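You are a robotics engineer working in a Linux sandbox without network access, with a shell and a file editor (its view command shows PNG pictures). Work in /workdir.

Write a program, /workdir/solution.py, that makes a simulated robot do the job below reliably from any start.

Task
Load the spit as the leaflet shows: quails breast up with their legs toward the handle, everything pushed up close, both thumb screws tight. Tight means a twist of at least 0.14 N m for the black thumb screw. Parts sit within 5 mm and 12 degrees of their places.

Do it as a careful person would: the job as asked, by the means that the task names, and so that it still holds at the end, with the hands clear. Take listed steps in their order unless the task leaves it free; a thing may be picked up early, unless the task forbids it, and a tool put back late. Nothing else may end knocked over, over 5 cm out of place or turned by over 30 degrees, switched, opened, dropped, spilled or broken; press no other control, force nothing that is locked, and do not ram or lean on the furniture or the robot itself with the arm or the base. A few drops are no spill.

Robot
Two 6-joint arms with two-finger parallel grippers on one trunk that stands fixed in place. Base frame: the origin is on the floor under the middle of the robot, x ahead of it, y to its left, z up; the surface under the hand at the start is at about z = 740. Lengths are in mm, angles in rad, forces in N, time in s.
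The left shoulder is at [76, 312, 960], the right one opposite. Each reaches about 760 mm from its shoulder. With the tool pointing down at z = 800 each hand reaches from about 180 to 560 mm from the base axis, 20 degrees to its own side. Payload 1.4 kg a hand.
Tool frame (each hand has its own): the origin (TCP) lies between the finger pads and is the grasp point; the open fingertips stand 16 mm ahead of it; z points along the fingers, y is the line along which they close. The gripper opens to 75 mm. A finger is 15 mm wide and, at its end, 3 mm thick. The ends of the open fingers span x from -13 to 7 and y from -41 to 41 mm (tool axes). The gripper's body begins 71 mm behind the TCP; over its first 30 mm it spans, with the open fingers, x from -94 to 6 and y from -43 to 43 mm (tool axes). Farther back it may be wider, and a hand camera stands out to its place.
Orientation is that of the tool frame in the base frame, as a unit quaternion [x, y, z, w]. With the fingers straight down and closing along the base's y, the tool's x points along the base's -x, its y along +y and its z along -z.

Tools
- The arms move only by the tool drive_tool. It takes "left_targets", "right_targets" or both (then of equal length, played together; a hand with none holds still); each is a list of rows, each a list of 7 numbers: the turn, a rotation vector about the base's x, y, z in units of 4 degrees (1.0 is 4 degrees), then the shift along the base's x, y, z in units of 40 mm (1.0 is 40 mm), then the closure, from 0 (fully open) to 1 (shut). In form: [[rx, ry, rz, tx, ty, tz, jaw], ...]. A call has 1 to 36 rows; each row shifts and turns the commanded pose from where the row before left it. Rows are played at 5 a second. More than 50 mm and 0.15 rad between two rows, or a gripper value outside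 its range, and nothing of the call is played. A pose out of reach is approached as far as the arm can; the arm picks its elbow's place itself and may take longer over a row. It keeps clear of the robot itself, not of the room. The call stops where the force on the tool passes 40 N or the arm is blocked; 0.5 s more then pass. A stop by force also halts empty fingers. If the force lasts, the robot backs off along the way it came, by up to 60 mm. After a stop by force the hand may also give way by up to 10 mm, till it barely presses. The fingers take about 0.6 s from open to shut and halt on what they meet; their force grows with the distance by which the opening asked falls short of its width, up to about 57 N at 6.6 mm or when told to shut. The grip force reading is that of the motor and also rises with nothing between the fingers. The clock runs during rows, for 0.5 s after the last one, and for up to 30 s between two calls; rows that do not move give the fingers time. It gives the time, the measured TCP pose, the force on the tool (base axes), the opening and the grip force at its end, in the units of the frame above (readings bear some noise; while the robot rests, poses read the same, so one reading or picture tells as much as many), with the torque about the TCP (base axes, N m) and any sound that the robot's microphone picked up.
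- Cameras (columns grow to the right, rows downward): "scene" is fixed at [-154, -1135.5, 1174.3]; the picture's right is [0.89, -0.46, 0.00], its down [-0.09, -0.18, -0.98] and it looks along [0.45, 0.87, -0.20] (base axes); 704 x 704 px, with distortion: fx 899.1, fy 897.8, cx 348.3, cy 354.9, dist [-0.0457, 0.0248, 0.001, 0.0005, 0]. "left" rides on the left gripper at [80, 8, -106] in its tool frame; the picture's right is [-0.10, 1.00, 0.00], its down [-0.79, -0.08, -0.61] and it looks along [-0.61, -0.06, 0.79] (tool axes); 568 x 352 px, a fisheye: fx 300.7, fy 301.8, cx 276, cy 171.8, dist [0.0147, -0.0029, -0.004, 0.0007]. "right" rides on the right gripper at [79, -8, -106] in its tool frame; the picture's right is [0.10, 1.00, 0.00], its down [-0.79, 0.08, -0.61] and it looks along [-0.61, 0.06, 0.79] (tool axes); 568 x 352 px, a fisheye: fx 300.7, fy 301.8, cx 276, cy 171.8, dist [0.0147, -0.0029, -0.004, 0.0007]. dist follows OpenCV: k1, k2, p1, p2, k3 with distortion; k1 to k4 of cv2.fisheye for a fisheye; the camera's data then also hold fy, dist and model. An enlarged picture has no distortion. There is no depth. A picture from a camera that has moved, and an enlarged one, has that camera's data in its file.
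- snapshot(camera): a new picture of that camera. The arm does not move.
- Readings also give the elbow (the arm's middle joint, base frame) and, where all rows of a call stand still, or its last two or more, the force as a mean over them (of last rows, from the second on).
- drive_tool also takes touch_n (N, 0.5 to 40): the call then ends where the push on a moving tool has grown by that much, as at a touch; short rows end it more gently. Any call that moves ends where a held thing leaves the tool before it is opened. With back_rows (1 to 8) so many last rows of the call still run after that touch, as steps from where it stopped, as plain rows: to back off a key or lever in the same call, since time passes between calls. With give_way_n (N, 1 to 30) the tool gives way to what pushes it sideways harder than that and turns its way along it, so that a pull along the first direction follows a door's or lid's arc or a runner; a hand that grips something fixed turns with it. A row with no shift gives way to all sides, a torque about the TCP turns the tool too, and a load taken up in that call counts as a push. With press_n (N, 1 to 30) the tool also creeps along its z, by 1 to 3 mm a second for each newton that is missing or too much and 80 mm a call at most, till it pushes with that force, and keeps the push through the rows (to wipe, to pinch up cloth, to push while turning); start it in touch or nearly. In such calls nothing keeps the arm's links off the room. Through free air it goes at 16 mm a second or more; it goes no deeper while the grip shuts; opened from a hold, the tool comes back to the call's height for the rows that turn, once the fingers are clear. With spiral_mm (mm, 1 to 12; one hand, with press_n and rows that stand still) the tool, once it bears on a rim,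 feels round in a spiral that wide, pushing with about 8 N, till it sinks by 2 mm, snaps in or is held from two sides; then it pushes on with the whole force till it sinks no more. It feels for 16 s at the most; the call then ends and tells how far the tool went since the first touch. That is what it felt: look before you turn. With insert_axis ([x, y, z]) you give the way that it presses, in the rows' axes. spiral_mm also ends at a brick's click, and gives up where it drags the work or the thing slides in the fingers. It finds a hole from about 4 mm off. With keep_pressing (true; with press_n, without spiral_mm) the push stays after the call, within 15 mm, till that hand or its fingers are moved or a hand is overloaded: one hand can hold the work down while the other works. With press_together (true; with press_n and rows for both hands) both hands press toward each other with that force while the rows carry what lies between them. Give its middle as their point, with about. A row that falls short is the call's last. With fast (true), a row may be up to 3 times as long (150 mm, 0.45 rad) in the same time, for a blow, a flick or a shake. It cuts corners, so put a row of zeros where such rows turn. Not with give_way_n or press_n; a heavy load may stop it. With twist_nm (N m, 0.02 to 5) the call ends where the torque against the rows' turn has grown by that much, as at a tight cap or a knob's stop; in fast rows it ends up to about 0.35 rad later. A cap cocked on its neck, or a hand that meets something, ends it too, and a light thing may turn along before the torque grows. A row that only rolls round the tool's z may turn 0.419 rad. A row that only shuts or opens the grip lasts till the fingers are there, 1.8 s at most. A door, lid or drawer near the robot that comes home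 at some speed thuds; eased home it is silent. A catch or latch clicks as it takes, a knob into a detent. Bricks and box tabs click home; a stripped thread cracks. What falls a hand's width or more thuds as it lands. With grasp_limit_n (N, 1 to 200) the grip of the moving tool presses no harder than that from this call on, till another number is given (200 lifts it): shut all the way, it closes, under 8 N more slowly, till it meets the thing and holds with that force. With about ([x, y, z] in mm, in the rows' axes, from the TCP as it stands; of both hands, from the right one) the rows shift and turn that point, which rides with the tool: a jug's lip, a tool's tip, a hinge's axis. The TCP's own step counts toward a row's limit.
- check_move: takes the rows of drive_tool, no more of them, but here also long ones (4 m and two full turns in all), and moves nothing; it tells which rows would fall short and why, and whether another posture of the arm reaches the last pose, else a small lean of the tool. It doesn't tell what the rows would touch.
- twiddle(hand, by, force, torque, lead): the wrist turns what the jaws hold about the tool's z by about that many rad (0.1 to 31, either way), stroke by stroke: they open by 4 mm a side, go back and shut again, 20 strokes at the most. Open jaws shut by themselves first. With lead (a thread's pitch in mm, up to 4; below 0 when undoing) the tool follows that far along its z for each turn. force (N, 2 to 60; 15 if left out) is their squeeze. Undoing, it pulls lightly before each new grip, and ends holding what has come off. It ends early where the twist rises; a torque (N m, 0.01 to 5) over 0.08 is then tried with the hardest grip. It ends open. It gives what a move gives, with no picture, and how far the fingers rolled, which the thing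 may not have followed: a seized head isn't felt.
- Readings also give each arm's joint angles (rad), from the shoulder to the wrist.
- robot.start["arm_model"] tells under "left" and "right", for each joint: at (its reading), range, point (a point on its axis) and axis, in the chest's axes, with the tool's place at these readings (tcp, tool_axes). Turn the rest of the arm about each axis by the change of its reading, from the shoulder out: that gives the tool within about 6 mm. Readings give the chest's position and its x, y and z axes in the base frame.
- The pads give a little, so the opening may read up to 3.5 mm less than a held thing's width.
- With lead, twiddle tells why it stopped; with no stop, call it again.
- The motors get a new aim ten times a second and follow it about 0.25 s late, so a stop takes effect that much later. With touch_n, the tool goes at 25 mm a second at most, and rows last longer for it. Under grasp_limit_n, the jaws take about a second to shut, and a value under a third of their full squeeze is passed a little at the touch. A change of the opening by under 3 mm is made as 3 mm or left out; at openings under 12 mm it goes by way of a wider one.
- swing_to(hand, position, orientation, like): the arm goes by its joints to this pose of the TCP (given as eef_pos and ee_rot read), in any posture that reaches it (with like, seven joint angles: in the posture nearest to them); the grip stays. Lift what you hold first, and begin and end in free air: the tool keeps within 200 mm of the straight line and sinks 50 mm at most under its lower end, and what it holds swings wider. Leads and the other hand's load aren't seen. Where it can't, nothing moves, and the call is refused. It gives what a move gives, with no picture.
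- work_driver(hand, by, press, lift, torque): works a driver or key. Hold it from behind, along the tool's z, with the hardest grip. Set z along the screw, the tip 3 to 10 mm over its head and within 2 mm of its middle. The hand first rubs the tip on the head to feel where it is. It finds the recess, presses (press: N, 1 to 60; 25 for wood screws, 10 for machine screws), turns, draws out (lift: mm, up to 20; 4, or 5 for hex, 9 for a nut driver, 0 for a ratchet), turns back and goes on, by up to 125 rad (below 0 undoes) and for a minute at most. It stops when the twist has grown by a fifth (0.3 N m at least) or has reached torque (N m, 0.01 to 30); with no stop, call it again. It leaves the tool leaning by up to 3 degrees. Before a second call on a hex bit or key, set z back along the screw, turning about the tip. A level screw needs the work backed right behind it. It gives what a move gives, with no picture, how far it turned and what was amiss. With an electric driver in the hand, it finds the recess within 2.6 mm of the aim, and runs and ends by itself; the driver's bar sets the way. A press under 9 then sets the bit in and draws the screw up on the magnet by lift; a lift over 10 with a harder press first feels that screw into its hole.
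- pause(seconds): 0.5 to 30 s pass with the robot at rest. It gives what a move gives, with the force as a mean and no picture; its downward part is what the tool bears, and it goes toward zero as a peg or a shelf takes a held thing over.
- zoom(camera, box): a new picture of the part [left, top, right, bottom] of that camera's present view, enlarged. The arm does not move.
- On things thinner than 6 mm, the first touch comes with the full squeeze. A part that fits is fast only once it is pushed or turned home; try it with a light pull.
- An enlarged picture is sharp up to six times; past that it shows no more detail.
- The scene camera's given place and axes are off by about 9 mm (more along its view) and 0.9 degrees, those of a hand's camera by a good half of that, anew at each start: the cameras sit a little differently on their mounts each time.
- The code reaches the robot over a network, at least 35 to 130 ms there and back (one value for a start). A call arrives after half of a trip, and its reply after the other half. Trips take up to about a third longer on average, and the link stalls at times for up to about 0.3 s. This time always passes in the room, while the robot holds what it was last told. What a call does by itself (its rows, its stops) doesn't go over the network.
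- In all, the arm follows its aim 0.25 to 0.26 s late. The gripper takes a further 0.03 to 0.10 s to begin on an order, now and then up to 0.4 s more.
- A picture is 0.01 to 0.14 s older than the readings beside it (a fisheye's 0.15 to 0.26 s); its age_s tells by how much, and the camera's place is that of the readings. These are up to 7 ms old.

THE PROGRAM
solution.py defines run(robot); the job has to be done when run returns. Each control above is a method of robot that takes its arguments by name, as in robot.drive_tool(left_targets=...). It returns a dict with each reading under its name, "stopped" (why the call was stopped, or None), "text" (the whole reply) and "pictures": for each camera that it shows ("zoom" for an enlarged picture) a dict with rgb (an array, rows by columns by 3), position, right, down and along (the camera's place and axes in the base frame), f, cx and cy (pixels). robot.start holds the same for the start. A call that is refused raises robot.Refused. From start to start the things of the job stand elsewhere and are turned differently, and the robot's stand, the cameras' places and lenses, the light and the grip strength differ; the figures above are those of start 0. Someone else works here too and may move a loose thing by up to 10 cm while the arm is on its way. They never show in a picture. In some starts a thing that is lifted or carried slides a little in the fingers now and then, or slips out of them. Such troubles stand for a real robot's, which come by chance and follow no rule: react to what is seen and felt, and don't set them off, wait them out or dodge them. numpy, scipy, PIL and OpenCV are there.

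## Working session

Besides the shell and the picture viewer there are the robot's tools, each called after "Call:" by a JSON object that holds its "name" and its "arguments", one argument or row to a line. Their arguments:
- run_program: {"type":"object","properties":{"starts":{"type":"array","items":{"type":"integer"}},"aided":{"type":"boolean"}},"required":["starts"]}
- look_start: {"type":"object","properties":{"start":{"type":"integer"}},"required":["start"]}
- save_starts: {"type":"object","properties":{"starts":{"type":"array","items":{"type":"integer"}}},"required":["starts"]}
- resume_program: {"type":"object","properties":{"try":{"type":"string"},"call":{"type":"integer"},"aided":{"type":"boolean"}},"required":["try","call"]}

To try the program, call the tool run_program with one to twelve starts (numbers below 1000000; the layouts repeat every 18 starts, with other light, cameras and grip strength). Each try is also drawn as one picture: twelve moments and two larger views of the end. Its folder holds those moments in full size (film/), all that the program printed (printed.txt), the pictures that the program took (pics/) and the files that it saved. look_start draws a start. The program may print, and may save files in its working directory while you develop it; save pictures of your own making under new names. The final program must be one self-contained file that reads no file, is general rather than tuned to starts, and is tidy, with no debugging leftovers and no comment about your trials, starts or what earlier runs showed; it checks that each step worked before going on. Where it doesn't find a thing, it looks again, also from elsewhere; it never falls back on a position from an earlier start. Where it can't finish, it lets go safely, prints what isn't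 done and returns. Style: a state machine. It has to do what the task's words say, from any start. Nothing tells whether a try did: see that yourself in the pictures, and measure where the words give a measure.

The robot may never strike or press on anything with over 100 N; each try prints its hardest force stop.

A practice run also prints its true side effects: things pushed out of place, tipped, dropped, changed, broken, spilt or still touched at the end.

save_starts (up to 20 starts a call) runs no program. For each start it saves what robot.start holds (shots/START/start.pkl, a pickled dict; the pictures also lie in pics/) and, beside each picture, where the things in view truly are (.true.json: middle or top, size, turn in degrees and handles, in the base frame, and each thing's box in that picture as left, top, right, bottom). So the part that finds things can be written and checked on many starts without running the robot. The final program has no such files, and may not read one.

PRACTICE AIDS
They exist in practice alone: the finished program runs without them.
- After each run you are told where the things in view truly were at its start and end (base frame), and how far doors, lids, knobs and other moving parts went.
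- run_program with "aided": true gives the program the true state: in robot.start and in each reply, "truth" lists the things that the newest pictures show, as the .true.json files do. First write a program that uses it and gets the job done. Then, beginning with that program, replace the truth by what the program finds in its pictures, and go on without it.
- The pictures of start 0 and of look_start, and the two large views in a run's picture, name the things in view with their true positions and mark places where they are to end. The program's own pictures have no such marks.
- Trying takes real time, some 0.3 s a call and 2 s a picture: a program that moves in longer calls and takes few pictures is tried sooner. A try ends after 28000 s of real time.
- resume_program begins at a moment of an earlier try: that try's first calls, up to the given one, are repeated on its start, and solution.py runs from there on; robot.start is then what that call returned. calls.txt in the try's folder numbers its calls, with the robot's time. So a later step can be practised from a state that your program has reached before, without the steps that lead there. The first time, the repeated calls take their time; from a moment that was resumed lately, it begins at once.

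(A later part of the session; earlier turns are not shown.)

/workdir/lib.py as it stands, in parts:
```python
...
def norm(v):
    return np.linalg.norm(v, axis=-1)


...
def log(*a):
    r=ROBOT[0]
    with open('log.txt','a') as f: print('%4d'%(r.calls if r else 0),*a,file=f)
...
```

```bash
cd /workdir && cat > t61.py <<'E'
import glob,re,numpy as np,sys,collections
name=sys.argv[1]; rows=[]
for f in sorted(glob.glob('runs/04[3-9]_*/log.txt')+glob.glob('runs/05*_*/log.txt')+glob.glob('runs/06*_*/log.txt')):
    tr=None
    for l in open(f):
        if ' transfer ' in l and ' c' in l and 'TROUBLE' not in l: tr=l
        if tr and ('took' in l or 'get hold of' in l):
            if name in l:
                P,x,z=[np.array(a.split(),float) for a in re.findall(r'\[([^\]]*)\]',tr)[:3]]; x/=57.3; z/=57.3
                tip=P+16*z; y=np.cross(z,x)
                # depth of the tips past the axis, measured in the cross-section
                zc=z[1:]/np.linalg.norm(z[1:]); 
                a=np.linalg.lstsq(np.c_[z,x,[1,0,0]][:, :],tip,rcond=None)[0]
                d=(tip+2*x)[1:]@zc/np.linalg.norm(z[1:])
                ang=np.degrees(np.arctan2(y[2],y[1]))%45
                rows.append((round(d,1),'ok ' if 'took' in l else 'BAD',f[5:16],l.split()[0],'lean %.0f'%np.degrees(np.arcsin(z[0])),'flat %.0f'%min(ang,45-ang),'askew %.0f'%np.degrees(np.arcsin(y[0])),tr.split()[3],l.split()[4] if 'took' in l else ''))
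            tr=None
for r in sorted(rows): print(*r)
E
timeout 60 python3 t61.py handle; sed -n '125,209p' src/h_plans.py
```

```text
-4.0 BAD 054_start53 1465 lean -9 flat 15 askew -15 c3.4 
-4.0 BAD 054_start53 1810 lean 21 flat 11 askew 0 c3.5 
-3.9 BAD 054_start53 1562 lean 21 flat 11 askew -0 c3.2 
-3.9 BAD 054_start53 356 lean 15 flat 5 askew 14 c4.2 
-3.2 BAD 054_start53 1528 lean 31 flat 22 askew 25 c3.3 
-2.0 BAD 054_start53 1493 lean 4 flat 17 askew 15 c4.3 
-2.0 BAD 054_start53 1883 lean 11 flat 7 askew -0 c2.9 
-2.0 BAD 054_start53 1973 lean -9 flat 6 askew 0 c3.2 
-2.0 BAD 054_start53 2009 lean 3 flat 7 askew -0 c3.6 
-2.0 ok  045_start17 398 lean 29 flat 17 askew 0 c2.4 26.1
-0.0 BAD 048_start14 1182 lean 16 flat 21 askew 0 c2.3 
-0.0 ok  054_start48 1481 lean 2 flat 16 askew -0 c3.2 26.1
0.1 BAD 054_start53 1776 lean -13 flat 15 askew -15 c2.6 
2.0 BAD 049_start17 547 lean 7 flat 16 askew -0 c2.4 
2.0 BAD 054_start53 499 lean 2 flat 16 askew -0 c3.4 
2.0 ok  050_start35 1284 lean 7 flat 19 askew 0 c2.3 25.8
2.1 ok  046_start17 200 lean 15 flat 19 askew 0 c2.3 26.1
2.2 ok  048_start14 1215 lean 41 flat 18 askew 11 c2.7 27.4
3.9 ok  054_start32 1240 lean 24 flat 17 askew 0 c1.9 26.5
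4.0 ok  047_start27 1213 lean 39 flat 2 askew -0 c1.1 25.7
4.0 ok  047_start27 1313 lean 6 flat 19 askew -0 c0.8 27.6
4.0 ok  047_start27 1496 lean 19 flat 1 askew -0 c0.4 25.8
4.0 ok  047_start27 1780 lean 5 flat 19 askew -0 c0.7 27.6
4.0 ok  047_start27 1966 lean -0 flat 1 askew 0 c0.8 25.9
4.0 ok  047_start8/ 1295 lean 39 flat 3 askew -0 c2.0 25.8
4.0 ok  048_start10 1345 lean -19 flat 6 askew -0 c1.2 25.8
4.0 ok  048_start10 1373 lean 7 flat 9 askew 0 c0.5 26.0
4.0 ok  048_start13 1396 lean 0 flat 1 askew -0 c0.2 25.8
4.0 ok  048_start14 1488 lean 19 flat 3 askew -0 c0.4 25.9
4.0 ok  048_start14 1515 lean -0 flat 0 askew -0 c0.2 25.9
4.0 ok  048_start14 1545 lean 0 flat 0 askew 0 c0.2 25.9
4.0 ok  048_start14 1572 lean -0 flat 0 askew -0 c0.2 25.9
4.0 ok  048_start14 1599 lean -0 flat 0 askew -0 c0.2 25.9
4.0 ok  048_start14 1627 lean -0 flat 0 askew -0 c0.2 25.9
4.0 ok  048_start14 1658 lean -0 flat 0 askew -0 c0.2 25.9
4.0 ok  048_start14 1700 lean 0 flat 1 askew -0 c0.2 25.9
4.0 ok  048_start14 1727 lean -0 flat 0 askew -0 c0.2 25.9
4.0 ok  048_start14 1753 lean 0 flat 0 askew 0 c0.2 25.9
4.0 ok  048_start14 1782 lean -0 flat 0 askew -0 c0.2 25.9
4.0 ok  048_start14 1807 lean -0 flat 0 askew -0 c0.2 25.9
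4.0 ok  048_start14 1834 lean -0 flat 0 askew -0 c0.2 25.9
4.0 ok  048_start14 1860 lean -0 flat 0 askew -0 c0.2 25.9
4.0 ok  048_start14 1906 lean 0 flat 0 askew -0 c0.2 25.9
4.0 ok  048_start14 1931 lean -0 flat 0 askew -0 c0.2 25.9
4.0 ok  048_start14 1957 lean -0 flat 0 askew -0 c0.2 25.9
4.0 ok  048_start14 1984 lean 0 flat 0 askew 0 c0.2 25.9
4.0 ok  048_start14 2012 lean -0 flat 0 askew -0 c0.2 25.9
4.0 ok  048_start14 2041 lean 0 flat 0 askew 0 c0.2 25.9
4.0 ok  048_start14 2069 lean -0 flat 0 askew -0 c0.2 25.9
4.0 ok  048_start14 2114 lean -0 flat 0 askew -0 c0.2 25.9
4.0 ok  048_start14 2141 lean -0 flat 0 askew -0 c0.2 25.9
4.0 ok  048_start14 2166 lean -0 flat 0 askew -0 c0.2 25.9
4.0 ok  048_start14 2194 lean -0 flat 0 askew -0 c0.2 25.9
4.0 ok  048_start14 2219 lean -0 flat 0 askew -0 c0.2 25.9
4.0 ok  048_start14 2248 lean 0 flat 0 askew 0 c0.2 25.9
4.0 ok  048_start14 2275 lean 0 flat 0 askew 0 c0.2 25.9
4.0 ok  048_start14 2318 lean 0 flat 0 askew -0 c0.2 25.9
4.0 ok  048_start14 2345 lean -0 flat 0 askew -0 c0.2 25.9
4.0 ok  048_start14 2373 lean -0 flat 0 askew -0 c0.2 25.9
4.0 ok  048_start14 2399 lean -0 flat 0 askew -0 c0.2 25.9
4.0 ok  048_start14 2427 lean 0 flat 0 askew 0 c0.2 25.9
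4.0 ok  048_start14 2455 lean -0 flat 0 askew -0 c0.2 25.9
4.0 ok  048_start14 2484 lean -0 flat 0 askew -0 c0.2 25.9
4.0 ok  048_start14 2528 lean 0 flat 1 askew -0 c0.2 25.9
4.0 ok  048_start14 2558 lean -0 flat 0 askew -0 c0.2 25.9
4.0 ok  048_start14 2587 lean 0 flat 0 askew 0 c0.2 25.9
4.0 ok  048_start14 2615 lean -0 flat 0 askew -0 c0.2 25.9
4.0 ok  048_start14 2643 lean -0 flat 0 askew -0 c0.2 25.9
4.0 ok  048_start14 2671 lean -0 flat 0 askew -0 c0.2 25.9
4.0 ok  048_start14 2698 lean -0 flat 0 askew -0 c0.2 25.9
4.0 ok  048_start14 2747 lean 0 flat 0 askew -0 c0.2 25.9
4.0 ok  048_start14 2773 lean -0 flat 0 askew -0 c0.2 25.9
4.0 ok  048_start14 2803 lean -0 flat 0 askew -0 c0.2 25.9
4.0 ok  048_start14 2831 lean -0 flat 0 askew -0 c0.2 25.9
4.0 ok  048_start14 2860 lean -0 flat 0 askew -0 c0.2 25.9
4.0 ok  048_start14 2888 lean -0 flat 0 askew -0 c0.2 25.9
4.0 ok  048_start14 2915 lean 0 flat 0 askew 0 c0.2 25.9
4.0 ok  048_start14 2956 lean -0 flat 0 askew -0 c0.2 25.9
4.0 ok  048_start14 2984 lean -0 flat 0 askew -0 c0.2 25.9
4.0 ok  048_start14 3008 lean -0 flat 0 askew -0 c0.2 25.9
4.0 ok  048_start14 3035 lean -0 flat 0 askew -0 c0.2 25.9
4.0 ok  048_start14 3063 lean -0 flat 0 askew -0 c0.2 25.9
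4.0 ok  048_start14 3091 lean -0 flat 0 askew -0 c0.2 25.9
4.0 ok  048_start14 3117 lean -0 flat 0 askew -0 c0.2 25.9
4.0 ok  048_start14 3160 lean -0 flat 0 askew -0 c0.2 25.9
4.0 ok  048_start14 3186 lean -0 flat 0 askew -0 c0.2 25.9
4.0 ok  048_start14 3219 lean -0 flat 0 askew -0 c0.2 25.9
4.0 ok  048_start14 3247 lean -0 flat 0 askew -0 c0.2 25.9
4.0 ok  048_start14 3275 lean 0 flat 0 askew 0 c0.2 25.9
4.0 ok  048_start14 3303 lean -0 flat 0 askew -0 c0.2 25.9
4.0 ok  048_start14 3332 lean -0 flat 0 askew -0 c0.2 25.9
4.0 ok  048_start14 3359 lean -0 flat 0 askew -0 c0.2 25.9
4.0 ok  048_start14 3389 lean -0 flat 0 askew -0 c0.2 25.9
4.0 ok  048_start2/ 1105 lean 2 flat 19 askew -0 c0.9 27.6
4.0 ok  049_start13 1209 lean 29 flat 3 askew -0 c0.5 25.8
4.0 ok  049_start14 1198 lean 23 flat 17 askew 0 c1.9 27.4
4.0 ok  049_start17 1521 lean 9 flat 17 askew -0 c0.9 26.1
4.0 ok  049_start3/ 1209 lean -49 flat 6 askew -0 c2.2 26.1
4.0 ok  049_start8/ 1120 lean 39 flat 3 askew -0 c2.2 25.8
4.0 ok  050_start24 1023 lean 10 flat 3 askew 0 c0.4 26.2
4.0 ok  050_start26 1100 lean 39 flat 3 askew -0 c2.6 25.7
4.0 ok  050_start28 1194 lean -12 flat 15 askew 0 c1.0 27.3
4.0 ok  050_start31 1132 lean 29 flat 3 askew -0 c0.5 25.7
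4.0 ok  050_start45 1570 lean -39 flat 1 askew -0 c1.0 26.0
4.0 ok  054_start49 1900 lean 29 flat 3 askew -0 c0.5 25.9
4.0 ok  054_start63 1252 lean -39 flat 3 askew -0 c1.0 25.9
4.1 ok  048_start13 1421 lean 29 flat 0 askew -0 c0.5 25.8
4.1 ok  048_start27 1080 lean -39 flat 2 askew -0 c1.0 25.7
4.1 ok  050_start20 1020 lean -9 flat 4 askew 0 c1.0 26.2

def takes_in_the_open(arms, thing):
    """The best grips for righting a toppled part if it lay on a bare table, turned this way or that."""
    poses = [pose(turn(yaw * EZ) @ thing.T[:3, :3], (420, 100, thing.place[2])) for yaw in np.arange(3) * 2.1]
    return [take for T in poses for take in best_takes(World(), arms, Thing(thing.name, thing.shape, T), next_rests(thing))[:2]]


def ways_to_drag(world, arms, thing, shifts, outward):
    """Yields ways to drag a part along the table by the first of the shifts that can be done."""
    points, options = apply(thing.T, thing.shape.points), []
    tips = np.array([(x, y, 16) for x in (-5, 6.5) for y in (-3, 3)])
    offsets = np.outer((0, -20, 20, -38, 38), thing.T[:3, 0]) if thing.name == "handle" else np.outer((0, 6), outward)
    for spot in thing.place + offsets if shifts else ():
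        spot[2] = points[norm((points - spot)[:, :2]) < 12, 2].max(initial=spot[2])
        for z, spin in itertools.product(downward_directions(1.27, 1.35), np.arange(20) * np.pi / 10):
            R = turn(spin * z) @ axes_from(EY, z)
            ends = tips @ R.T
            edge = np.r_[ends.mean(0)[:2] - 5 * z[:2], ends[:, 2].min()]
            cost = 0.05 * norm((spot - thing.place)[:2]) + 0.5 * z @ outward + 0.5 * (1 + z[2])
            options.append((cost, pose(R, spot - edge)))
    for cost, tool in sorted(options, key=lambda option: option[0]):
        able = [arm for arm in arms if arm.reach(tool, 0.12) is not None]
        if not able or min(piece.low[2] for piece in hand_at(tool, 0)) < TABLE + 8:
            continue
        gap = world.gap(hand_at(shifted(tool, 7 * EZ), 0) + hand_at(shifted(tool, -5 * EZ), 0), (thing,), 8.0)
        for shift in shifts if gap > 3 else ():
            able_too = [arm for arm in able if arm.reach(shifted(tool, shift), 0.1) is not None]
            if able_too and all(world.gap(hand_at(shifted(tool, share * shift), 0) +
                                          [Thing("", thing.shape, shifted(thing.T, share * shift))], (thing,), 4.0) > 3
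                                for share in np.linspace(1, 0, int(norm(shift) / 10), endpoint=False)):
                yield Drag(cost + 0.3 * (8 - gap) - 0.04 * shift @ outward + 2 * world.failures_near(tool),
                           able_too[0], tool, shift)
                break


def best_drag(world, arms, thing, shifts, outward):
    drags = itertools.islice(ways_to_drag(world, arms, thing, shifts, outward), 20)
    return min(drags, key=lambda drag: drag.cost, default=None)


def outward_shifts(thing, outward, least):
    """Shifts that take a part outward by at least so many mm; one that would roll, about along its axis."""
    ways = [turn(angle * EZ) @ outward for angle in (0, 0.4, -0.4, 0.8, -0.8, 1.2, -1.2, 1.5, -1.5)]
    return [length * way for way in ways for length in (90, 60, 35)
            if length * way @ outward > least and (not can_roll(thing) or abs(way @ thing.T[:3, 0]) > 0.75)]


def lies_on_wrong_side(thing, mounts):
    """Whether a handle lies so that the table is in the way of all the mounts."""
    heights = settled(thing.name, thing.T)[2:3] - (0, 0, 0, TABLE)
    return thing.name == "handle" and bool(mounts) and \
        all(np.isinf(lean_costs(heights, mount.grip.T, mount.grip.width + mount.grip.spare, 1.8)[0]) for mount in mounts)


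def free_places(world, thing, rest, near):
    """Yields level poses at which a part lies free on the table, first those near a point and not before a far part."""
    far = [other.place[:2] for other in world.named(*PARTS)
           if other is not thing and other.place[0] > 550 and other.low[2] < TABLE + 15]
    for x, y in sorted(itertools.product(range(260, 631, 35), range(-515, 516, 35)),
                       key=lambda spot: norm(spot - near) + 150 * any(norm(spot - place) < 150 for place in far)):
        for yaw in np.arange(12) * np.pi / 6 if cv2.pointPolygonTest(world.border, (x, y), True) > 55 else ():
            place = pose(turn(yaw * EZ), (x, y, TABLE))
            if world.gap([Thing("", thing.shape, place @ rest)], (thing,), 20.0) >= 20:
                yield place


def plan_transfer(world, later, takes, thing, mounts):
    """One of the takes, and a pose to let go at, from which the thing comes to lie where a mount can take it.

    later is the world as it will be by then."""
    best, least = (np.inf, None, None), min(take.cost + take.grip.cost for take in takes)
    handy = np.array([400, 150 * np.mean([mount.arm.side for mount in mounts])])
    for count, place in enumerate(free_places(later, thing, takes[0].lays[0].rest, handy)):
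        if best[0] < least + 2 + 0.004 * count:
            break
        afterwards = {}
        for take, lay in ((take, lay) for take in takes for lay in take.lays):
            if id(lay.rest) not in afterwards:
                afterwards[id(lay.rest)] = min(best_mount(later, thing, place @ lay.rest, mounts)[0], 8.0)
            cost = afterwards[id(lay.rest)] + take.cost + lay.cost
            if cost + take.grip.cost < best[0]:
                cost += grip_cost(world, take.arm, place @ lay.T, take.grip, (thing,))
                best = min(best, (cost, take, place @ lay.T), key=lambda entry: entry[0])
    if best[1] is None:
        raise Trouble("there is no place to lay the %s" % thing.name)
```

```bash
cd /workdir && ls && wc -l src/*.py && cat src/h_plans.py
```

```text
L
LG
S
TQ
__pycache__
build.sh
dev.py
e.py
ed1.py
ed10.py
ed11.py
ed12.py
ed13.py
ed14.py
ed15.py
ed16.py
ed17.py
ed18.py
ed19.py
ed2.py
ed20.py
ed3.py
ed4.py
ed5.py
ed6.py
ed7.py
ed8.py
ed9.py
exp10.py
exp5.py
exp6.py
exp7.py
exp8.py
exp9.py
exp_common.py
layouts.py
lg.py
lib.py
lint.py
m1.txt
m2.py
m2.txt
mj.py
mock.py
mont.py
mp.py
o1.txt
o2.txt
old
pics
q1.py
q2.py
q3.py
q4.py
q5.py
q6.py
q7.py
qb.py
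qe.py
qm.py
qm2.py
qm3.py
qo.py
qt.py
qt2.py
qt3.py
qt4.py
qt5.py
qt6.py
qv.py
rodcases.pkl
runs
screw_dev.py
shots
show_truth.py
skills_dev.py
solution.py
src
start0
state
surveys
t1.py
t10.py
t11.py
t12.py
t13.py
t14.py
t15.py
t16.py
t17.py
t18.py
t19.py
t2.py
t20.py
t21.py
t22.py
t23.py
t24.py
t25.py
t26.py
t27.py
t3.py
t30.py
t31.py
t32.py
t33.py
t34.py
t35.py
t36.py
t37.py
t38.py
t39.py
t4.py
t40.py
t41.py
t42.py
t43.py
t44.py
t45.py
t46.py
t47.py
t48.py
t49.py
t5.py
t50.py
t51.py
t52.py
t53.py
t54.py
t55.py
t56.py
t57.py
t58.py
t5m.py
t6.py
t60.py
t61.py
t7.py
t8.py
t9.py
tv.py
v
   170 src/a_base.py
   395 src/b_robot.py
   153 src/c_calib.py
   169 src/d_shapes.py
   138 src/e_fit.py
   191 src/f_world.py
   232 src/g_parts.py
   210 src/h_plans.py
   189 src/i_hands.py
   278 src/j_scan.py
   351 src/k_rod.py
   156 src/l_screws.py
   377 src/m_job.py
  3009 total


# ---------------------------------------------------------------------------
# Choosing grips
# ---------------------------------------------------------------------------
Mount = collections.namedtuple("Mount", "arm grip flip")
Mount.__doc__ = """A grip in the part's frame with which an arm can put it on the spit, turned by flip."""
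Lay = collections.namedtuple("Lay", "cost rest T")
Lay.__doc__ = """A pose above the origin from which a part, when it is let go, tips into a rest."""
Take = collections.namedtuple("Take", "cost arm grip lays")
Take.__doc__ = """A grip for moving a part on the table, and the lays that it allows."""
Drag = collections.namedtuple("Drag", "cost arm tool shift")
Drag.__doc__ = """A pose of the shut fingers on top of a part, and the shift by which they draw it along the table."""


def grip_cost(world, arm, T, option, skip):
    """How awkward a grip on a thing at T is; infinite if it cannot be done."""
    tool = T @ option.T
    q = arm.reach(tool, 0.08)
    if q is None or tool[2, 2] > -0.33 or arm.reach(backed(tool, APPROACH), 0.08) is None:
        return np.inf
    opening = min(option.width + option.spare, FULL_OPENING)
    pieces = hand_at(tool, opening)
    low = min(piece.low[2] for piece in pieces) - TABLE
    pieces += [finger for width in np.arange(option.width, -1, -28) for finger in hand_at(tool, width)[:2]]
    gap = world.gap(pieces + hand_at(tool, 0)[:1], skip, 10.0) if low > 1.8 else low
    for distance in (APPROACH, APPROACH / 2):
        gap = world.gap(hand_at(backed(tool, distance), opening), skip, gap) if gap > 2.0 else gap
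    if gap <= 2.0:
        return np.inf
    return (option.cost + 0.15 * norm(q - READY) + 0.2 * (10 - gap) + 0.1 * max(6 - low, 0)
            + 1.5 * max(0.9 - q[2] + ELBOW_BEND, 0) + 2 * world.failures_near(tool))


def best_mount(world, thing, T, mounts):
    """The cheapest of the mounts by which the thing can be taken at T, after its cost."""
    options = [(grip_cost(world, mount.arm, T, mount.grip, (thing,)), mount) for mount in mounts]
    return min(options, key=lambda option: option[0], default=(np.inf, None))


def ways_to_lay(name, rests):
    kind = kind_of(name)
    angles = {"handle": (0.2,), "bearing": (0.2, 0.38), "quail": (0.3, 0.55)}.get(name, (0.25, 0.45))
    axes = {"handle": [EX], "bearing": [EY], "quail": [EX]}.get(name, [EX, EY])
    tips = [np.zeros(3)] + [way * angle * axis for way in (1, -1) for angle in angles for axis in axes]
    lays = []
    for rest, alike, tip in itertools.product(rests, kind.alike, tips):
        T = turned(rest @ alike, tip, rest[:3, 3])
        rise = np.subtract(*(apply(level, kind.shape.corners)[:, 2].min() for level in (rest, T)))
        lays.append(Lay(1.5 * norm(tip), rest, shifted(T, rise * EZ)))
    return lays


def tilt_cost(tilt):
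    return np.where(tilt < 1.22, 0.3 * tilt + 0.5 * tilt ** 2, np.inf)


@functools.cache
def hand_corners(opening):
    return np.concatenate([apply(piece.T, piece.shape.corners) for piece in hand_at(np.eye(4), opening)])


def lean_costs(heights, tool, opening, room):
    """How awkwardly a hand at a pose in a part's frame leans, for each row that gives heights above the table."""
    low = (apply(tool, hand_corners(round(opening))) @ heights[:, :3].T + heights[:, 3]).min(0)
    return np.where(low > room, tilt_cost(np.arccos(np.clip(-heights[:, :3] @ tool[:3, 2], -1, 1))), np.inf)


def fitted_grips(thing, hold, R, cost, spare=11.0):
    """Yields the grips with the tool's axes R whose pads both bear on the hold, the deepest first."""
    middle = apply(thing.T, hold.middle)
    x, y, z = ((apply(thing.T, thing.shape.points) - middle) @ R).T
    own = np.abs(y) < hold.width / 2 + 8
    for depth in (9, 6.5, 4, 2, 0, -2, -4, -6)[2 * (thing.name == "handle"):]:
        back, thick = (np.interp(depth - z, (0, 27, 49, 60), values) for values in ((-7, -34, -67, -96), (3, 8, 15, 21)))
        swept = (z < depth + 1.5) & (x < 6.5) & (x > back - 2)
        borne = y[own & (z < depth - 2.5) & (x < 3.5) & (x > back + 1)]
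        if not len(borne) or min(borne.max(), -borne.min()) < (0.46 * hold.width - 0.4 if hold.round else 0.4 * hold.width):
            return
        width, centre = np.ptp(y[swept & own]), (y[swept & own].max() + y[swept & own].min()) / 2
        tool = pose(R, middle + R @ (-2, centre, depth - 16))
        if width < min(FULL_OPENING - spare, hold.width + 4 if hold.round else np.inf) \
                and (np.abs(y - centre) - thick > (width + spare) / 2 + 2)[swept & ~own].all() \
                and apply(tool, hand_corners(round(width + spare)))[:, 2].min() > TABLE + 2.5:
            shallow = 0.06 * max(4 - depth, 0) + 0.2 * max(1 - depth, 0) * (thing.name == "screw")
            yield Grip(inverse(thing.T) @ tool, width, cost + shallow, spare, max(width - hold.width, 0))


def downward_directions(*flatter):
    for tilt in np.r_[np.arange(8) * 0.17, flatter]:
        count = max(1, int(np.sin(tilt) * 30))
        for azimuth in np.arange(count) * 2 * np.pi / count:
            yield np.array([np.sin(tilt) * np.cos(azimuth), np.sin(tilt) * np.sin(azimuth), -np.cos(tilt)])


def ways_to_take(world, arms, thing, rests):
    """Yields grips for moving a part, good ones first, with which it can be laid in one of the rests."""
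    lays, options, spins = ways_to_lay(thing.name, rests), [], np.arange(24)[:, None] * np.pi / 12
    heights, tipping = np.array([lay.T[2] for lay in lays]), np.array([lay.cost for lay in lays])
    into, now = inverse(thing.T), thing.T[2:3] - (0, 0, 0, TABLE)
    for hold, z in itertools.product(kind_of(thing.name).holds, downward_directions()):
        axis = thing.T[:3, :3] @ hold.axis
        across = unit(np.cross(z, axis + 1e-3 * EY))
        closings = across * np.cos(spins) + np.cross(z, across) * np.sin(spins)
        askew = (np.arcsin if hold.round else np.arccos)(np.minimum(np.abs(closings @ axis), 1))
        for k in np.flatnonzero(askew < (0.45 if hold.round or thing.name == "quail" else 0.8)):
            tool = pose(np.c_[np.cross(closings[k], z), closings[k], z], apply(thing.T, hold.middle) - 16 * z)
            leans = lean_costs(np.r_[now, heights], into @ tool, hold.width + 11, -3.0)
            lean = max(leans[0], (leans[1:] + tipping).min())
            options.append((hold.cost + 2.5 * askew[k] + 0.5 * abs(closings[k, 2]) + lean, hold, tool))
    for cost, hold, tool in sorted((option for option in options if np.isfinite(option[0])), key=lambda option: option[0]):
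        able = [arm for arm in arms if arm.reach(tool, 0.06) is not None]
        for option in fitted_grips(thing, hold, tool[:3, :3], cost) if able else ():
            costs = lean_costs(heights, option.T, option.width + option.spare, 2.5) + tipping
            fitting = [lays[k] for k in np.argsort(costs)[:4] if np.isfinite(costs[k])]
            if fitting:
                takes = [Take(grip_cost(world, arm, thing.T, option, (thing,)), arm, option, fitting) for arm in able]
                yield from (take for take in takes if np.isfinite(take.cost))
                break


def best_takes(world, arms, thing, rests):
    return sorted(itertools.islice(ways_to_take(world, arms, thing, rests), 24), key=lambda take: take.cost)[:8]


def takes_in_the_open(arms, thing):
    """The best grips for righting a toppled part if it lay on a bare table, turned this way or that."""
    poses = [pose(turn(yaw * EZ) @ thing.T[:3, :3], (420, 100, thing.place[2])) for yaw in np.arange(3) * 2.1]
    return [take for T in poses for take in best_takes(World(), arms, Thing(thing.name, thing.shape, T), next_rests(thing))[:2]]


def ways_to_drag(world, arms, thing, shifts, outward):
    """Yields ways to drag a part along the table by the first of the shifts that can be done."""
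    points, options = apply(thing.T, thing.shape.points), []
    tips = np.array([(x, y, 16) for x in (-5, 6.5) for y in (-3, 3)])
    offsets = np.outer((0, -20, 20, -38, 38), thing.T[:3, 0]) if thing.name == "handle" else np.outer((0, 6), outward)
    for spot in thing.place + offsets if shifts else ():
        spot[2] = points[norm((points - spot)[:, :2]) < 12, 2].max(initial=spot[2])
        for z, spin in itertools.product(downward_directions(1.27, 1.35), np.arange(20) * np.pi / 10):
            R = turn(spin * z) @ axes_from(EY, z)
            ends = tips @ R.T
            edge = np.r_[ends.mean(0)[:2] - 5 * z[:2], ends[:, 2].min()]
            cost = 0.05 * norm((spot - thing.place)[:2]) + 0.5 * z @ outward + 0.5 * (1 + z[2])
            options.append((cost, pose(R, spot - edge)))
    for cost, tool in sorted(options, key=lambda option: option[0]):
        able = [arm for arm in arms if arm.reach(tool, 0.12) is not None]
        if not able or min(piece.low[2] for piece in hand_at(tool, 0)) < TABLE + 8:
            continue
        gap = world.gap(hand_at(shifted(tool, 7 * EZ), 0) + hand_at(shifted(tool, -5 * EZ), 0), (thing,), 8.0)
        for shift in shifts if gap > 3 else ():
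            able_too = [arm for arm in able if arm.reach(shifted(tool, shift), 0.1) is not None]
            if able_too and all(world.gap(hand_at(shifted(tool, share * shift), 0) +
                                          [Thing("", thing.shape, shifted(thing.T, share * shift))], (thing,), 4.0) > 3
                                for share in np.linspace(1, 0, int(norm(shift) / 10), endpoint=False)):
                yield Drag(cost + 0.3 * (8 - gap) - 0.04 * shift @ outward + 2 * world.failures_near(tool),
                           able_too[0], tool, shift)
                break


def best_drag(world, arms, thing, shifts, outward):
    drags = itertools.islice(ways_to_drag(world, arms, thing, shifts, outward), 20)
    return min(drags, key=lambda drag: drag.cost, default=None)


def outward_shifts(thing, outward, least):
    """Shifts that take a part outward by at least so many mm; one that would roll, about along its axis."""
    ways = [turn(angle * EZ) @ outward for angle in (0, 0.4, -0.4, 0.8, -0.8, 1.2, -1.2, 1.5, -1.5)]
    return [length * way for way in ways for length in (90, 60, 35)
            if length * way @ outward > least and (not can_roll(thing) or abs(way @ thing.T[:3, 0]) > 0.75)]


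def lies_on_wrong_side(thing, mounts):
    """Whether a handle lies so that the table is in the way of all the mounts."""
    heights = settled(thing.name, thing.T)[2:3] - (0, 0, 0, TABLE)
    return thing.name == "handle" and bool(mounts) and \
        all(np.isinf(lean_costs(heights, mount.grip.T, mount.grip.width + mount.grip.spare, 1.8)[0]) for mount in mounts)


def free_places(world, thing, rest, near):
    """Yields level poses at which a part lies free on the table, first those near a point and not before a far part."""
    far = [other.place[:2] for other in world.named(*PARTS)
           if other is not thing and other.place[0] > 550 and other.low[2] < TABLE + 15]
    for x, y in sorted(itertools.product(range(260, 631, 35), range(-515, 516, 35)),
                       key=lambda spot: norm(spot - near) + 150 * any(norm(spot - place) < 150 for place in far)):
        for yaw in np.arange(12) * np.pi / 6 if cv2.pointPolygonTest(world.border, (x, y), True) > 55 else ():
            place = pose(turn(yaw * EZ), (x, y, TABLE))
            if world.gap([Thing("", thing.shape, place @ rest)], (thing,), 20.0) >= 20:
                yield place


def plan_transfer(world, later, takes, thing, mounts):
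    """One of the takes, and a pose to let go at, from which the thing comes to lie where a mount can take it.

    later is the world as it will be by then."""
    best, least = (np.inf, None, None), min(take.cost + take.grip.cost for take in takes)
    handy = np.array([400, 150 * np.mean([mount.arm.side for mount in mounts])])
    for count, place in enumerate(free_places(later, thing, takes[0].lays[0].rest, handy)):
        if best[0] < least + 2 + 0.004 * count:
            break
        afterwards = {}
        for take, lay in ((take, lay) for take in takes for lay in take.lays):
            if id(lay.rest) not in afterwards:
                afterwards[id(lay.rest)] = min(best_mount(later, thing, place @ lay.rest, mounts)[0], 8.0)
            cost = afterwards[id(lay.rest)] + take.cost + lay.cost
            if cost + take.grip.cost < best[0]:
                cost += grip_cost(world, take.arm, place @ lay.T, take.grip, (thing,))
                best = min(best, (cost, take, place @ lay.T), key=lambda entry: entry[0])
    if best[1] is None:
        raise Trouble("there is no place to lay the %s" % thing.name)
    return best[1:]
```

```bash
cd /workdir && cat src/m_job.py
```

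```text
# ---------------------------------------------------------------------------
# The job as a state machine: each state is a method that returns the next state
# ---------------------------------------------------------------------------
class Job(Screwer):
    def __init__(self, robot):
        super().__init__(robot)
        self.views = self.part = self.arm = self.flip = self.seats = None
        self.robot, self.screws, self.counts, self.lean = robot, [], collections.Counter(), 0.0

    @property
    def step(self):
        return LEAFLET_STEPS[len(self.loaded)] if len(self.loaded) < len(LEAFLET_STEPS) else None

    @property
    def fork(self):
        """The end fork that gets the next screw."""
        return [thing for thing in self.loaded if thing.name == "end fork"][len(self.screws)]

    def loose(self, *names):
        return [thing for thing in self.world.named(*names) if thing not in self.loaded + self.screws]

    def finished_world(self):
        world = copy.copy(self.world)
        world.things = world.things + [Thing(step.name, kind_of(step.name).shape, self.slot(step.seat) @ step.flip)
                                       for step in LEAFLET_STEPS[len(self.loaded):]]
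        return world

    def mounts_for(self, name):
        """The grips for the next part of a kind."""
        if name == "screw":
            world = self.finished_world()
            forks = [thing for thing in world.named("end fork") if thing.low[2] > TABLE + 40]
            return self.screw_mounts(world, max(forks, key=lambda fork: fork.place[1] * (-1 if self.screws else 1)))
        return self.rod_mounts(next(step for step in LEAFLET_STEPS[len(self.loaded):] if step.name == name))

    def ways_to_move(self, thing, mounts):
        """Grips for carrying a part, the grips for it afterwards, and a way to drag it if carrying is awkward.

        A handle on a wrong side is rolled onto the next, if need be after it is carried into the open.
        A toppled part that is hard to right where it lies is first taken into the open as it is."""
        outward = -self.rod.T[:3, 1]
        if lies_on_wrong_side(thing, mounts):
            shift = 22 * unit(np.cross(EZ, thing.T[:3, 0]))
            roll = best_drag(self.world, self.arms, thing, sorted((shift, -shift), key=lambda way: -way @ outward), np.zeros(3))
            if roll and roll.cost < 1.2:
                return [], mounts, roll
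            mounts = [mount._replace(grip=mount.grip._replace(T=rolled(np.pi / 4) @ mount.grip.T)) for mount in mounts]
        takes = best_takes(self.world, self.arms, thing, next_rests(thing))
        if is_toppled(thing) and (not takes or takes[0].cost > 3.5):
            later = takes_in_the_open(self.arms, thing)
            if later and (not takes or takes[0].cost > min(take.cost for take in later) + 1.2):
                rest = settled(thing.name, thing.T)
                plain = best_takes(self.world, self.arms, thing, [pose(rest[:3, :3], (rest[2, 3] - TABLE) * EZ)])
                if plain and (not takes or plain[0].cost < takes[0].cost - 1):
                    takes, mounts = plain, [Mount(arm, take.grip, None) for take in later for arm in self.arms]
        if takes and (takes[0].cost < 4.5 + 1.5 * self.counts[thing, "dragged"] or thing.name in ("quail", "end fork")):
            return takes, mounts, None
        return takes, mounts, best_drag(self.world, self.arms, thing, outward_shifts(thing, outward, 30 * bool(takes)), outward)

    def transfer(self, thing, mounts):
        """Lays a part where, and how, it can be taken for the spit, or at least drags it nearer; then looks at it."""
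        takes, mounts, drag = self.ways_to_move(thing, mounts)
        if drag:
            before = thing.T
            self.counts[thing, "dragged"] += 1
            self.drag(drag.arm, thing, drag.tool, drag.shift)
            places = [thing.T, before, between(before, thing.T, 0.5)]
        elif takes:
            take, T = plan_transfer(self.world, self.finished_world(), takes, thing, mounts)
            self.lift(take.arm, thing, take.grip)
            self.put_down(take.arm, T @ take.arm.grasp)
            places = [thing.T]
        else:
            return self.make_room(thing)
        for T in places:
            thing.put(T)
            with contextlib.suppress(Missing):
                return self.observe(thing)
        raise Missing("the %s is not where it was put" % thing.name)

    def make_room(self, thing):
        """Moves a neighbour that keeps the hands from a part."""
        for other in sorted(self.loose(*PARTS), key=lambda other: norm(other.place - thing.place))[1:4]:
            self.world.things.remove(other)
            helps = any(self.ways_to_move(thing, None)[::2])
            self.world.things.append(other)
            if helps and any(self.ways_to_move(other, None)[::2]):
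                self.part = other
                self.observe(other)
                self.transfer(other, self.mounts_for(other.name))
                self.part = thing
                return
        raise Trouble("no hand gets at the %s" % thing.name)

    def gets_shut_in(self, thing):
        """Whether the loaded spit would put a part out of reach."""
        if thing.name == "bearing" or thing.gap(Thing("", ROD, shifted(self.rod.T, -60 * EZ)), 110.0) >= 110:
            return False
        later = self.finished_world()
        return best_mount(later, thing, thing.T, self.mounts_for(thing.name))[0] > 3 and \
            not any(take.cost < 2.7 for take in best_takes(later, self.arms, thing, next_rests(thing)))

    def on_spit(self, T):
        """Whether the part at work, at T, is on the rod or, for a screw, in its boss."""
        if self.part.name == "screw":
            return self.step is None and norm(apply(T, (SCREW_REACH - 4) * EX) - apply(self.fork.T, BOSS_TOP * EZ)) < 15
        return self.off_rod(T) < 14 and self.station(T) < self.length - 10 - 12 * (self.part.name != "handle")

    def free_hands(self):
        """Leaves what a hand holds on the rod, or puts it back on the table, and draws the hand back."""
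        for arm in self.arms:
            if not arm.in_step:
                arm.regain_aim()
            if arm.held and (not arm.taken_at or (self.step and self.on_spit(arm.held_pose))):
                self.let_go(arm, 12)
            elif arm.held:
                way_off = max(self.length + 70 - self.station(arm.held_pose), 1) * self.along
                arm.withdraw(way_off if self.off_rod(arm.held_pose) < 20 else 12 * EZ)
                self.world.bad_poses.append(arm.taken_at[0])
                self.use(arm)
                self.put_down(arm, *arm.taken_at, doubt=10)
            elif self.world.arm_gap(arm, arm.q) < 10:
                arm.set_fingers(arm.opening or min(arm.width + 8, FULL_OPENING))
                arm.withdraw(-APPROACH * arm.tool[:3, 2])

    def set_level(self, quail):
        """Sets a loaded quail back on the middle of the rod."""
        self.arm = self.regrip(quail, LEAFLET_STEPS[self.loaded.index(quail)], UNTURNED)
        self.leave_on_rod(self.arm, False)

    def sits_askew(self, thing):
        """Whether a second look confirms that a part does not sit level."""
        if not self.sits_level(thing):
            self.measure_on_rod([thing], 8)
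        return not self.sits_level(thing)

    def count(self, what, limit):
        """Counts how often something is tried at the present step."""
        key = what, len(self.loaded), len(self.screws)
        self.counts[key] += 1
        if self.counts[key] > limit:
            raise Stuck("too many tries to " + what)
        return self.counts[key]

    def enter(self, state):
        """Runs one state and returns the next."""
        try:
            try:
                return getattr(self, state)()
            except (Trouble, self.robot.Refused) as trouble:
                print("Trouble in state %s: %s" % (state, trouble))
                self.count("recover", 12)
                return "recover"
        except Stuck as reason:
            print("Giving up:", reason)
            return "give_up"

    # -- states
    def survey(self):
        self.views = self.look_round()
        return "find_parts"

    def find_parts(self):
        self.take_stock(self.chart_table(self.views), trusting=True)
        self.views = None
        self.level()
        return "gauge"

    def gauge(self):
        self.measure_rod()
        return "search" if self.lacking() else "clear"

    def search(self):
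        """Looks for the lacking parts all over the table and, for the part at work, on the spit."""
        if self.step is None:
            screw = Thing("screw", SCREW, standing(apply(self.fork.T, (TIGHT_HEIGHT + 2) * EZ), 0.0))
            with contextlib.suppress(Missing):
                self.measure_screw(screw, self.fork)
                self.part = screw
                self.world.things.append(screw)
                return "turn_screw"
        self.look_again()
        if self.step and self.flip is not None and self.part.name == self.step.name and self.part.name in self.lacking():
            self.part = Thing(self.part.name, self.part.shape, self.slot(self.length - 25))
            self.seek_on_rod(self.part, self.step, self.flip)
            self.world.things.append(self.part)
            return "inspect"
        if self.lacking():
            self.upset.update(self.lacking())
            raise Missing("not found: " + ", ".join(self.lacking()))
        return "clear"

    def clear(self):
        """Moves a part that the loaded spit would put out of reach, the nearest first."""
        for thing in sorted(self.loose(*PARTS), key=lambda thing: thing.place[0]) if self.step else ():
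            if self.counts[thing] < 8 and self.gets_shut_in(thing) and \
                    (self.counts[thing] < 3 or any(self.ways_to_move(thing, None)[::2])):
                self.part = thing
                self.counts[thing] += 1
                self.observe(thing)
                self.transfer(thing, self.mounts_for(thing.name))
                return "clear"
        return "fetch"

    def fetch(self):
        """Takes the next part with a grip that will do for the spit."""
        if len(self.screws) == 2:
            return "finish"
        name = self.step.name if self.step else "screw"
        mounts = self.mounts_for(name)
        if not mounts:
            raise Trouble("no hand can bring the %s to the spit" % name)
        self.part = part = min(self.loose(name), key=lambda thing: min(best_mount(self.world, thing, thing.T, mounts)[0], 5))
        self.observe(part)
        for patience in (3.5, 4.0, 4.5, 6.0, np.inf, np.inf, np.inf):
            cost, mount = best_mount(self.world, part, part.T, mounts)
            if cost < patience:
                self.arm, self.flip, self.lean = mount.arm, mount.flip, 0.0
                self.lift(self.arm, part, mount.grip)
                self.check_hold(self.arm)
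                moved = difference(inverse(self.arm.grasp), inverse(mount.grip.T))
                if self.step and (norm(moved[:3]) > 0.3 or norm(moved[3:]) > (10 if name == "quail" else 7)):
                    raise Trouble("the %s sits askew in the fingers" % name)
                return "mount" if self.step else "set_screw"
            self.transfer(part, mounts)
        raise Trouble("the %s does not come to lie within reach" % name)

    def mount(self):
        self.thread(self.arm, self.step, self.flip)
        return "advance"

    def advance(self):
        """Takes the held part as far along the rod as this hand can."""
        step, arm = self.step, self.arm
        arrives = seated = self.carry(arm, step, self.flip)
        if arrives and step.entry:
            apart = 1.8 if self.count("get the tines into the quail", 8) % 2 else 3.4
            offsets = self.lean + apart * np.array([0, 1, -1])
            seated = self.spike(arm, step, offsets) if step.name == "quail" else self.stab(arm, step, self.flip, offsets)
            if not seated:
                self.draw_back(arm, step, self.flip)
        self.leave_on_rod(arm, seated)
        if step.name in ("quail", "handle") or arrives != seated:
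            return "inspect"
        return "change_hands" if step.entry and not arrives else "push"

    def change_hands(self):
        self.count("take the part along the rod", 12)
        self.arm = self.regrip(self.part, self.step, self.flip)
        return "advance"

    def back_off(self):
        """Draws back a part whose tines, or the tines before it, have gone wrong."""
        step, (s, aside) = self.step, self.on_rod(self.part.T)[:2, 3]
        self.count("draw the part back", 4)
        self.lean = -1.5 * np.sign(aside) * (step.name == "quail")
        self.arm = self.regrip(self.part, step, self.flip, self.seat(step) + step.entry + 12 - s)
        self.draw_back(self.arm, step, self.flip)
        self.leave_on_rod(self.arm, False)
        return "inspect"

    def push(self):
        self.push_home(self.part, self.step, self.flip, min(2 + 3 * self.count("push the part home", 10), 14))
        return "inspect"

    def inspect(self):
        """Looks where the part sits on the rod and decides what it still needs."""
        step, part, soft = self.step, self.part, self.step.name == "quail"
        before = self.loaded[-1:] if self.station(part.T) < step.seat + 60 and step.name != "handle" else []
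        self.measure_on_rod(before + [part])
        if before and self.sits_askew(before[0]):
            self.count("level the quail", 4)
            self.set_level(before[0])
            return "inspect"
        s, level = self.station(part.T), self.sits_level(part)
        gap = s - self.seat(step)
        tries = self.count("seat the part", 12) if gap < max(step.entry - 4, 8) else 0
        if level and gap < 2.2 + 0.35 * tries and (s < step.seat + 4.5 or soft or tries > 2):
            self.loaded.append(part)
            return "clear" if self.step else "review"
        if step.entry and tries and gap > (4 if soft else 10) and (not level or tries % 3 == 0):
            return "back_off"
        return "change_hands" if soft or (step.entry and gap > 12) else "push"

    def review(self):
        """Before the screws lock the forks: do all the quails still sit level?"""
        self.seats = {thing: max(self.station(thing.T), step.seat * self.length / ROD_LENGTH)
                      for thing, step in zip(self.loaded, LEAFLET_STEPS)}
        for quail in self.loaded[6:1:-2]:
            self.measure_on_rod([quail], 8)
            while self.sits_askew(quail):
                self.count("level the quail", 6)
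                self.set_level(quail)
                self.measure_on_rod([quail], 8)
        return "fetch"

    def set_screw(self):
        if not any(self.insert(self.arm, self.fork, self.flip, slant) for slant in (1.45, 1.0, 1.9)):
            raise Trouble("the screw does not go into the boss")
        self.let_go(self.arm, 14)
        return "turn_screw"

    def turn_screw(self):
        self.measure_screw(self.part, self.fork)
        if not self.turn_knob(self.part, self.fork):
            raise Trouble("the screw does not get tight")
        if self.measure_screw(self.part, self.fork) < LEAD_IN + THREAD_TRAVEL - 1.5:
            raise Trouble("the screw is not all the way in")
        return "close_up"

    def close_up(self):
        """If the turning has drawn the parts apart, pushes them up again; with the screw undone, if its fork has moved."""
        handle, tries = self.loaded[-1], self.count("close up the parts", 20)
        self.measure_on_rod([handle])
        if self.station(handle.T) < self.seats[handle] + 2.5 or tries > 4:
            self.screws.append(self.part)
            return "fetch"
        self.measure_on_rod([self.fork], 8)
        drawn = self.station(self.fork.T) - self.seats[self.fork]
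        undo = drawn > 3 and tries < 4
        if undo:
            self.turn_knob(self.part, self.fork, undo=True)
            for thing in (self.part, self.fork):
                thing.put(shifted(thing.T, -drawn * self.along))
        self.push_home(handle, LEAFLET_STEPS[-1], UNTURNED, 8)
        return "turn_screw" if undo else "close_up"

    def recover(self):
        """After a trouble: frees the hands and finds out what has become of the part at work."""
        if self.rod is None or self.views:
            return "survey"
        self.free_hands()
        part = self.part
        if self.length is None:
            return "gauge"
        if part not in self.loose(*PARTS):
            return "search" if self.lacking() else "review" if part in self.loaded[8:] else "clear"
        with contextlib.suppress(Missing):
            if not self.on_spit(part.T):
                if part.low[2] > TABLE + 15:
                    part.put(settled(part.name, part.T))
                self.observe(part, 3)
                return "clear"
            if self.step:
                self.seek_on_rod(part, self.step, self.flip)
                return "inspect"
            self.measure_screw(part, self.fork)
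            return "turn_screw"
        self.world.things.remove(part)
        self.upset.add(part.name)
        self.look_near(part.place)
        return "search" if self.lacking() else "clear"

    def give_up(self):
        for attempt in (self.free_hands, self.lower_and_open, self.finish):
            with contextlib.suppress(Trouble, self.robot.Refused):
                attempt()
        left = [step.name for step in LEAFLET_STEPS[len(self.loaded):]] + ["thumb screw"] * (2 - len(self.screws))
        print("Not done:", ", ".join(left) or "drawing the hands back")

    def lower_and_open(self):
        for arm in self.arms:
            if arm.held:
                arm.slide(arm.tool, -EZ, arm.tool[2, 3] - TABLE, 2.0)
                self.let_go(arm, 12)

    def finish(self):
        for arm in self.arms:
            self.world.travel(arm, PARKED)


def run(robot):
    job, state = Job(robot), "survey"
    while state:
        state = job.enter(state)
```

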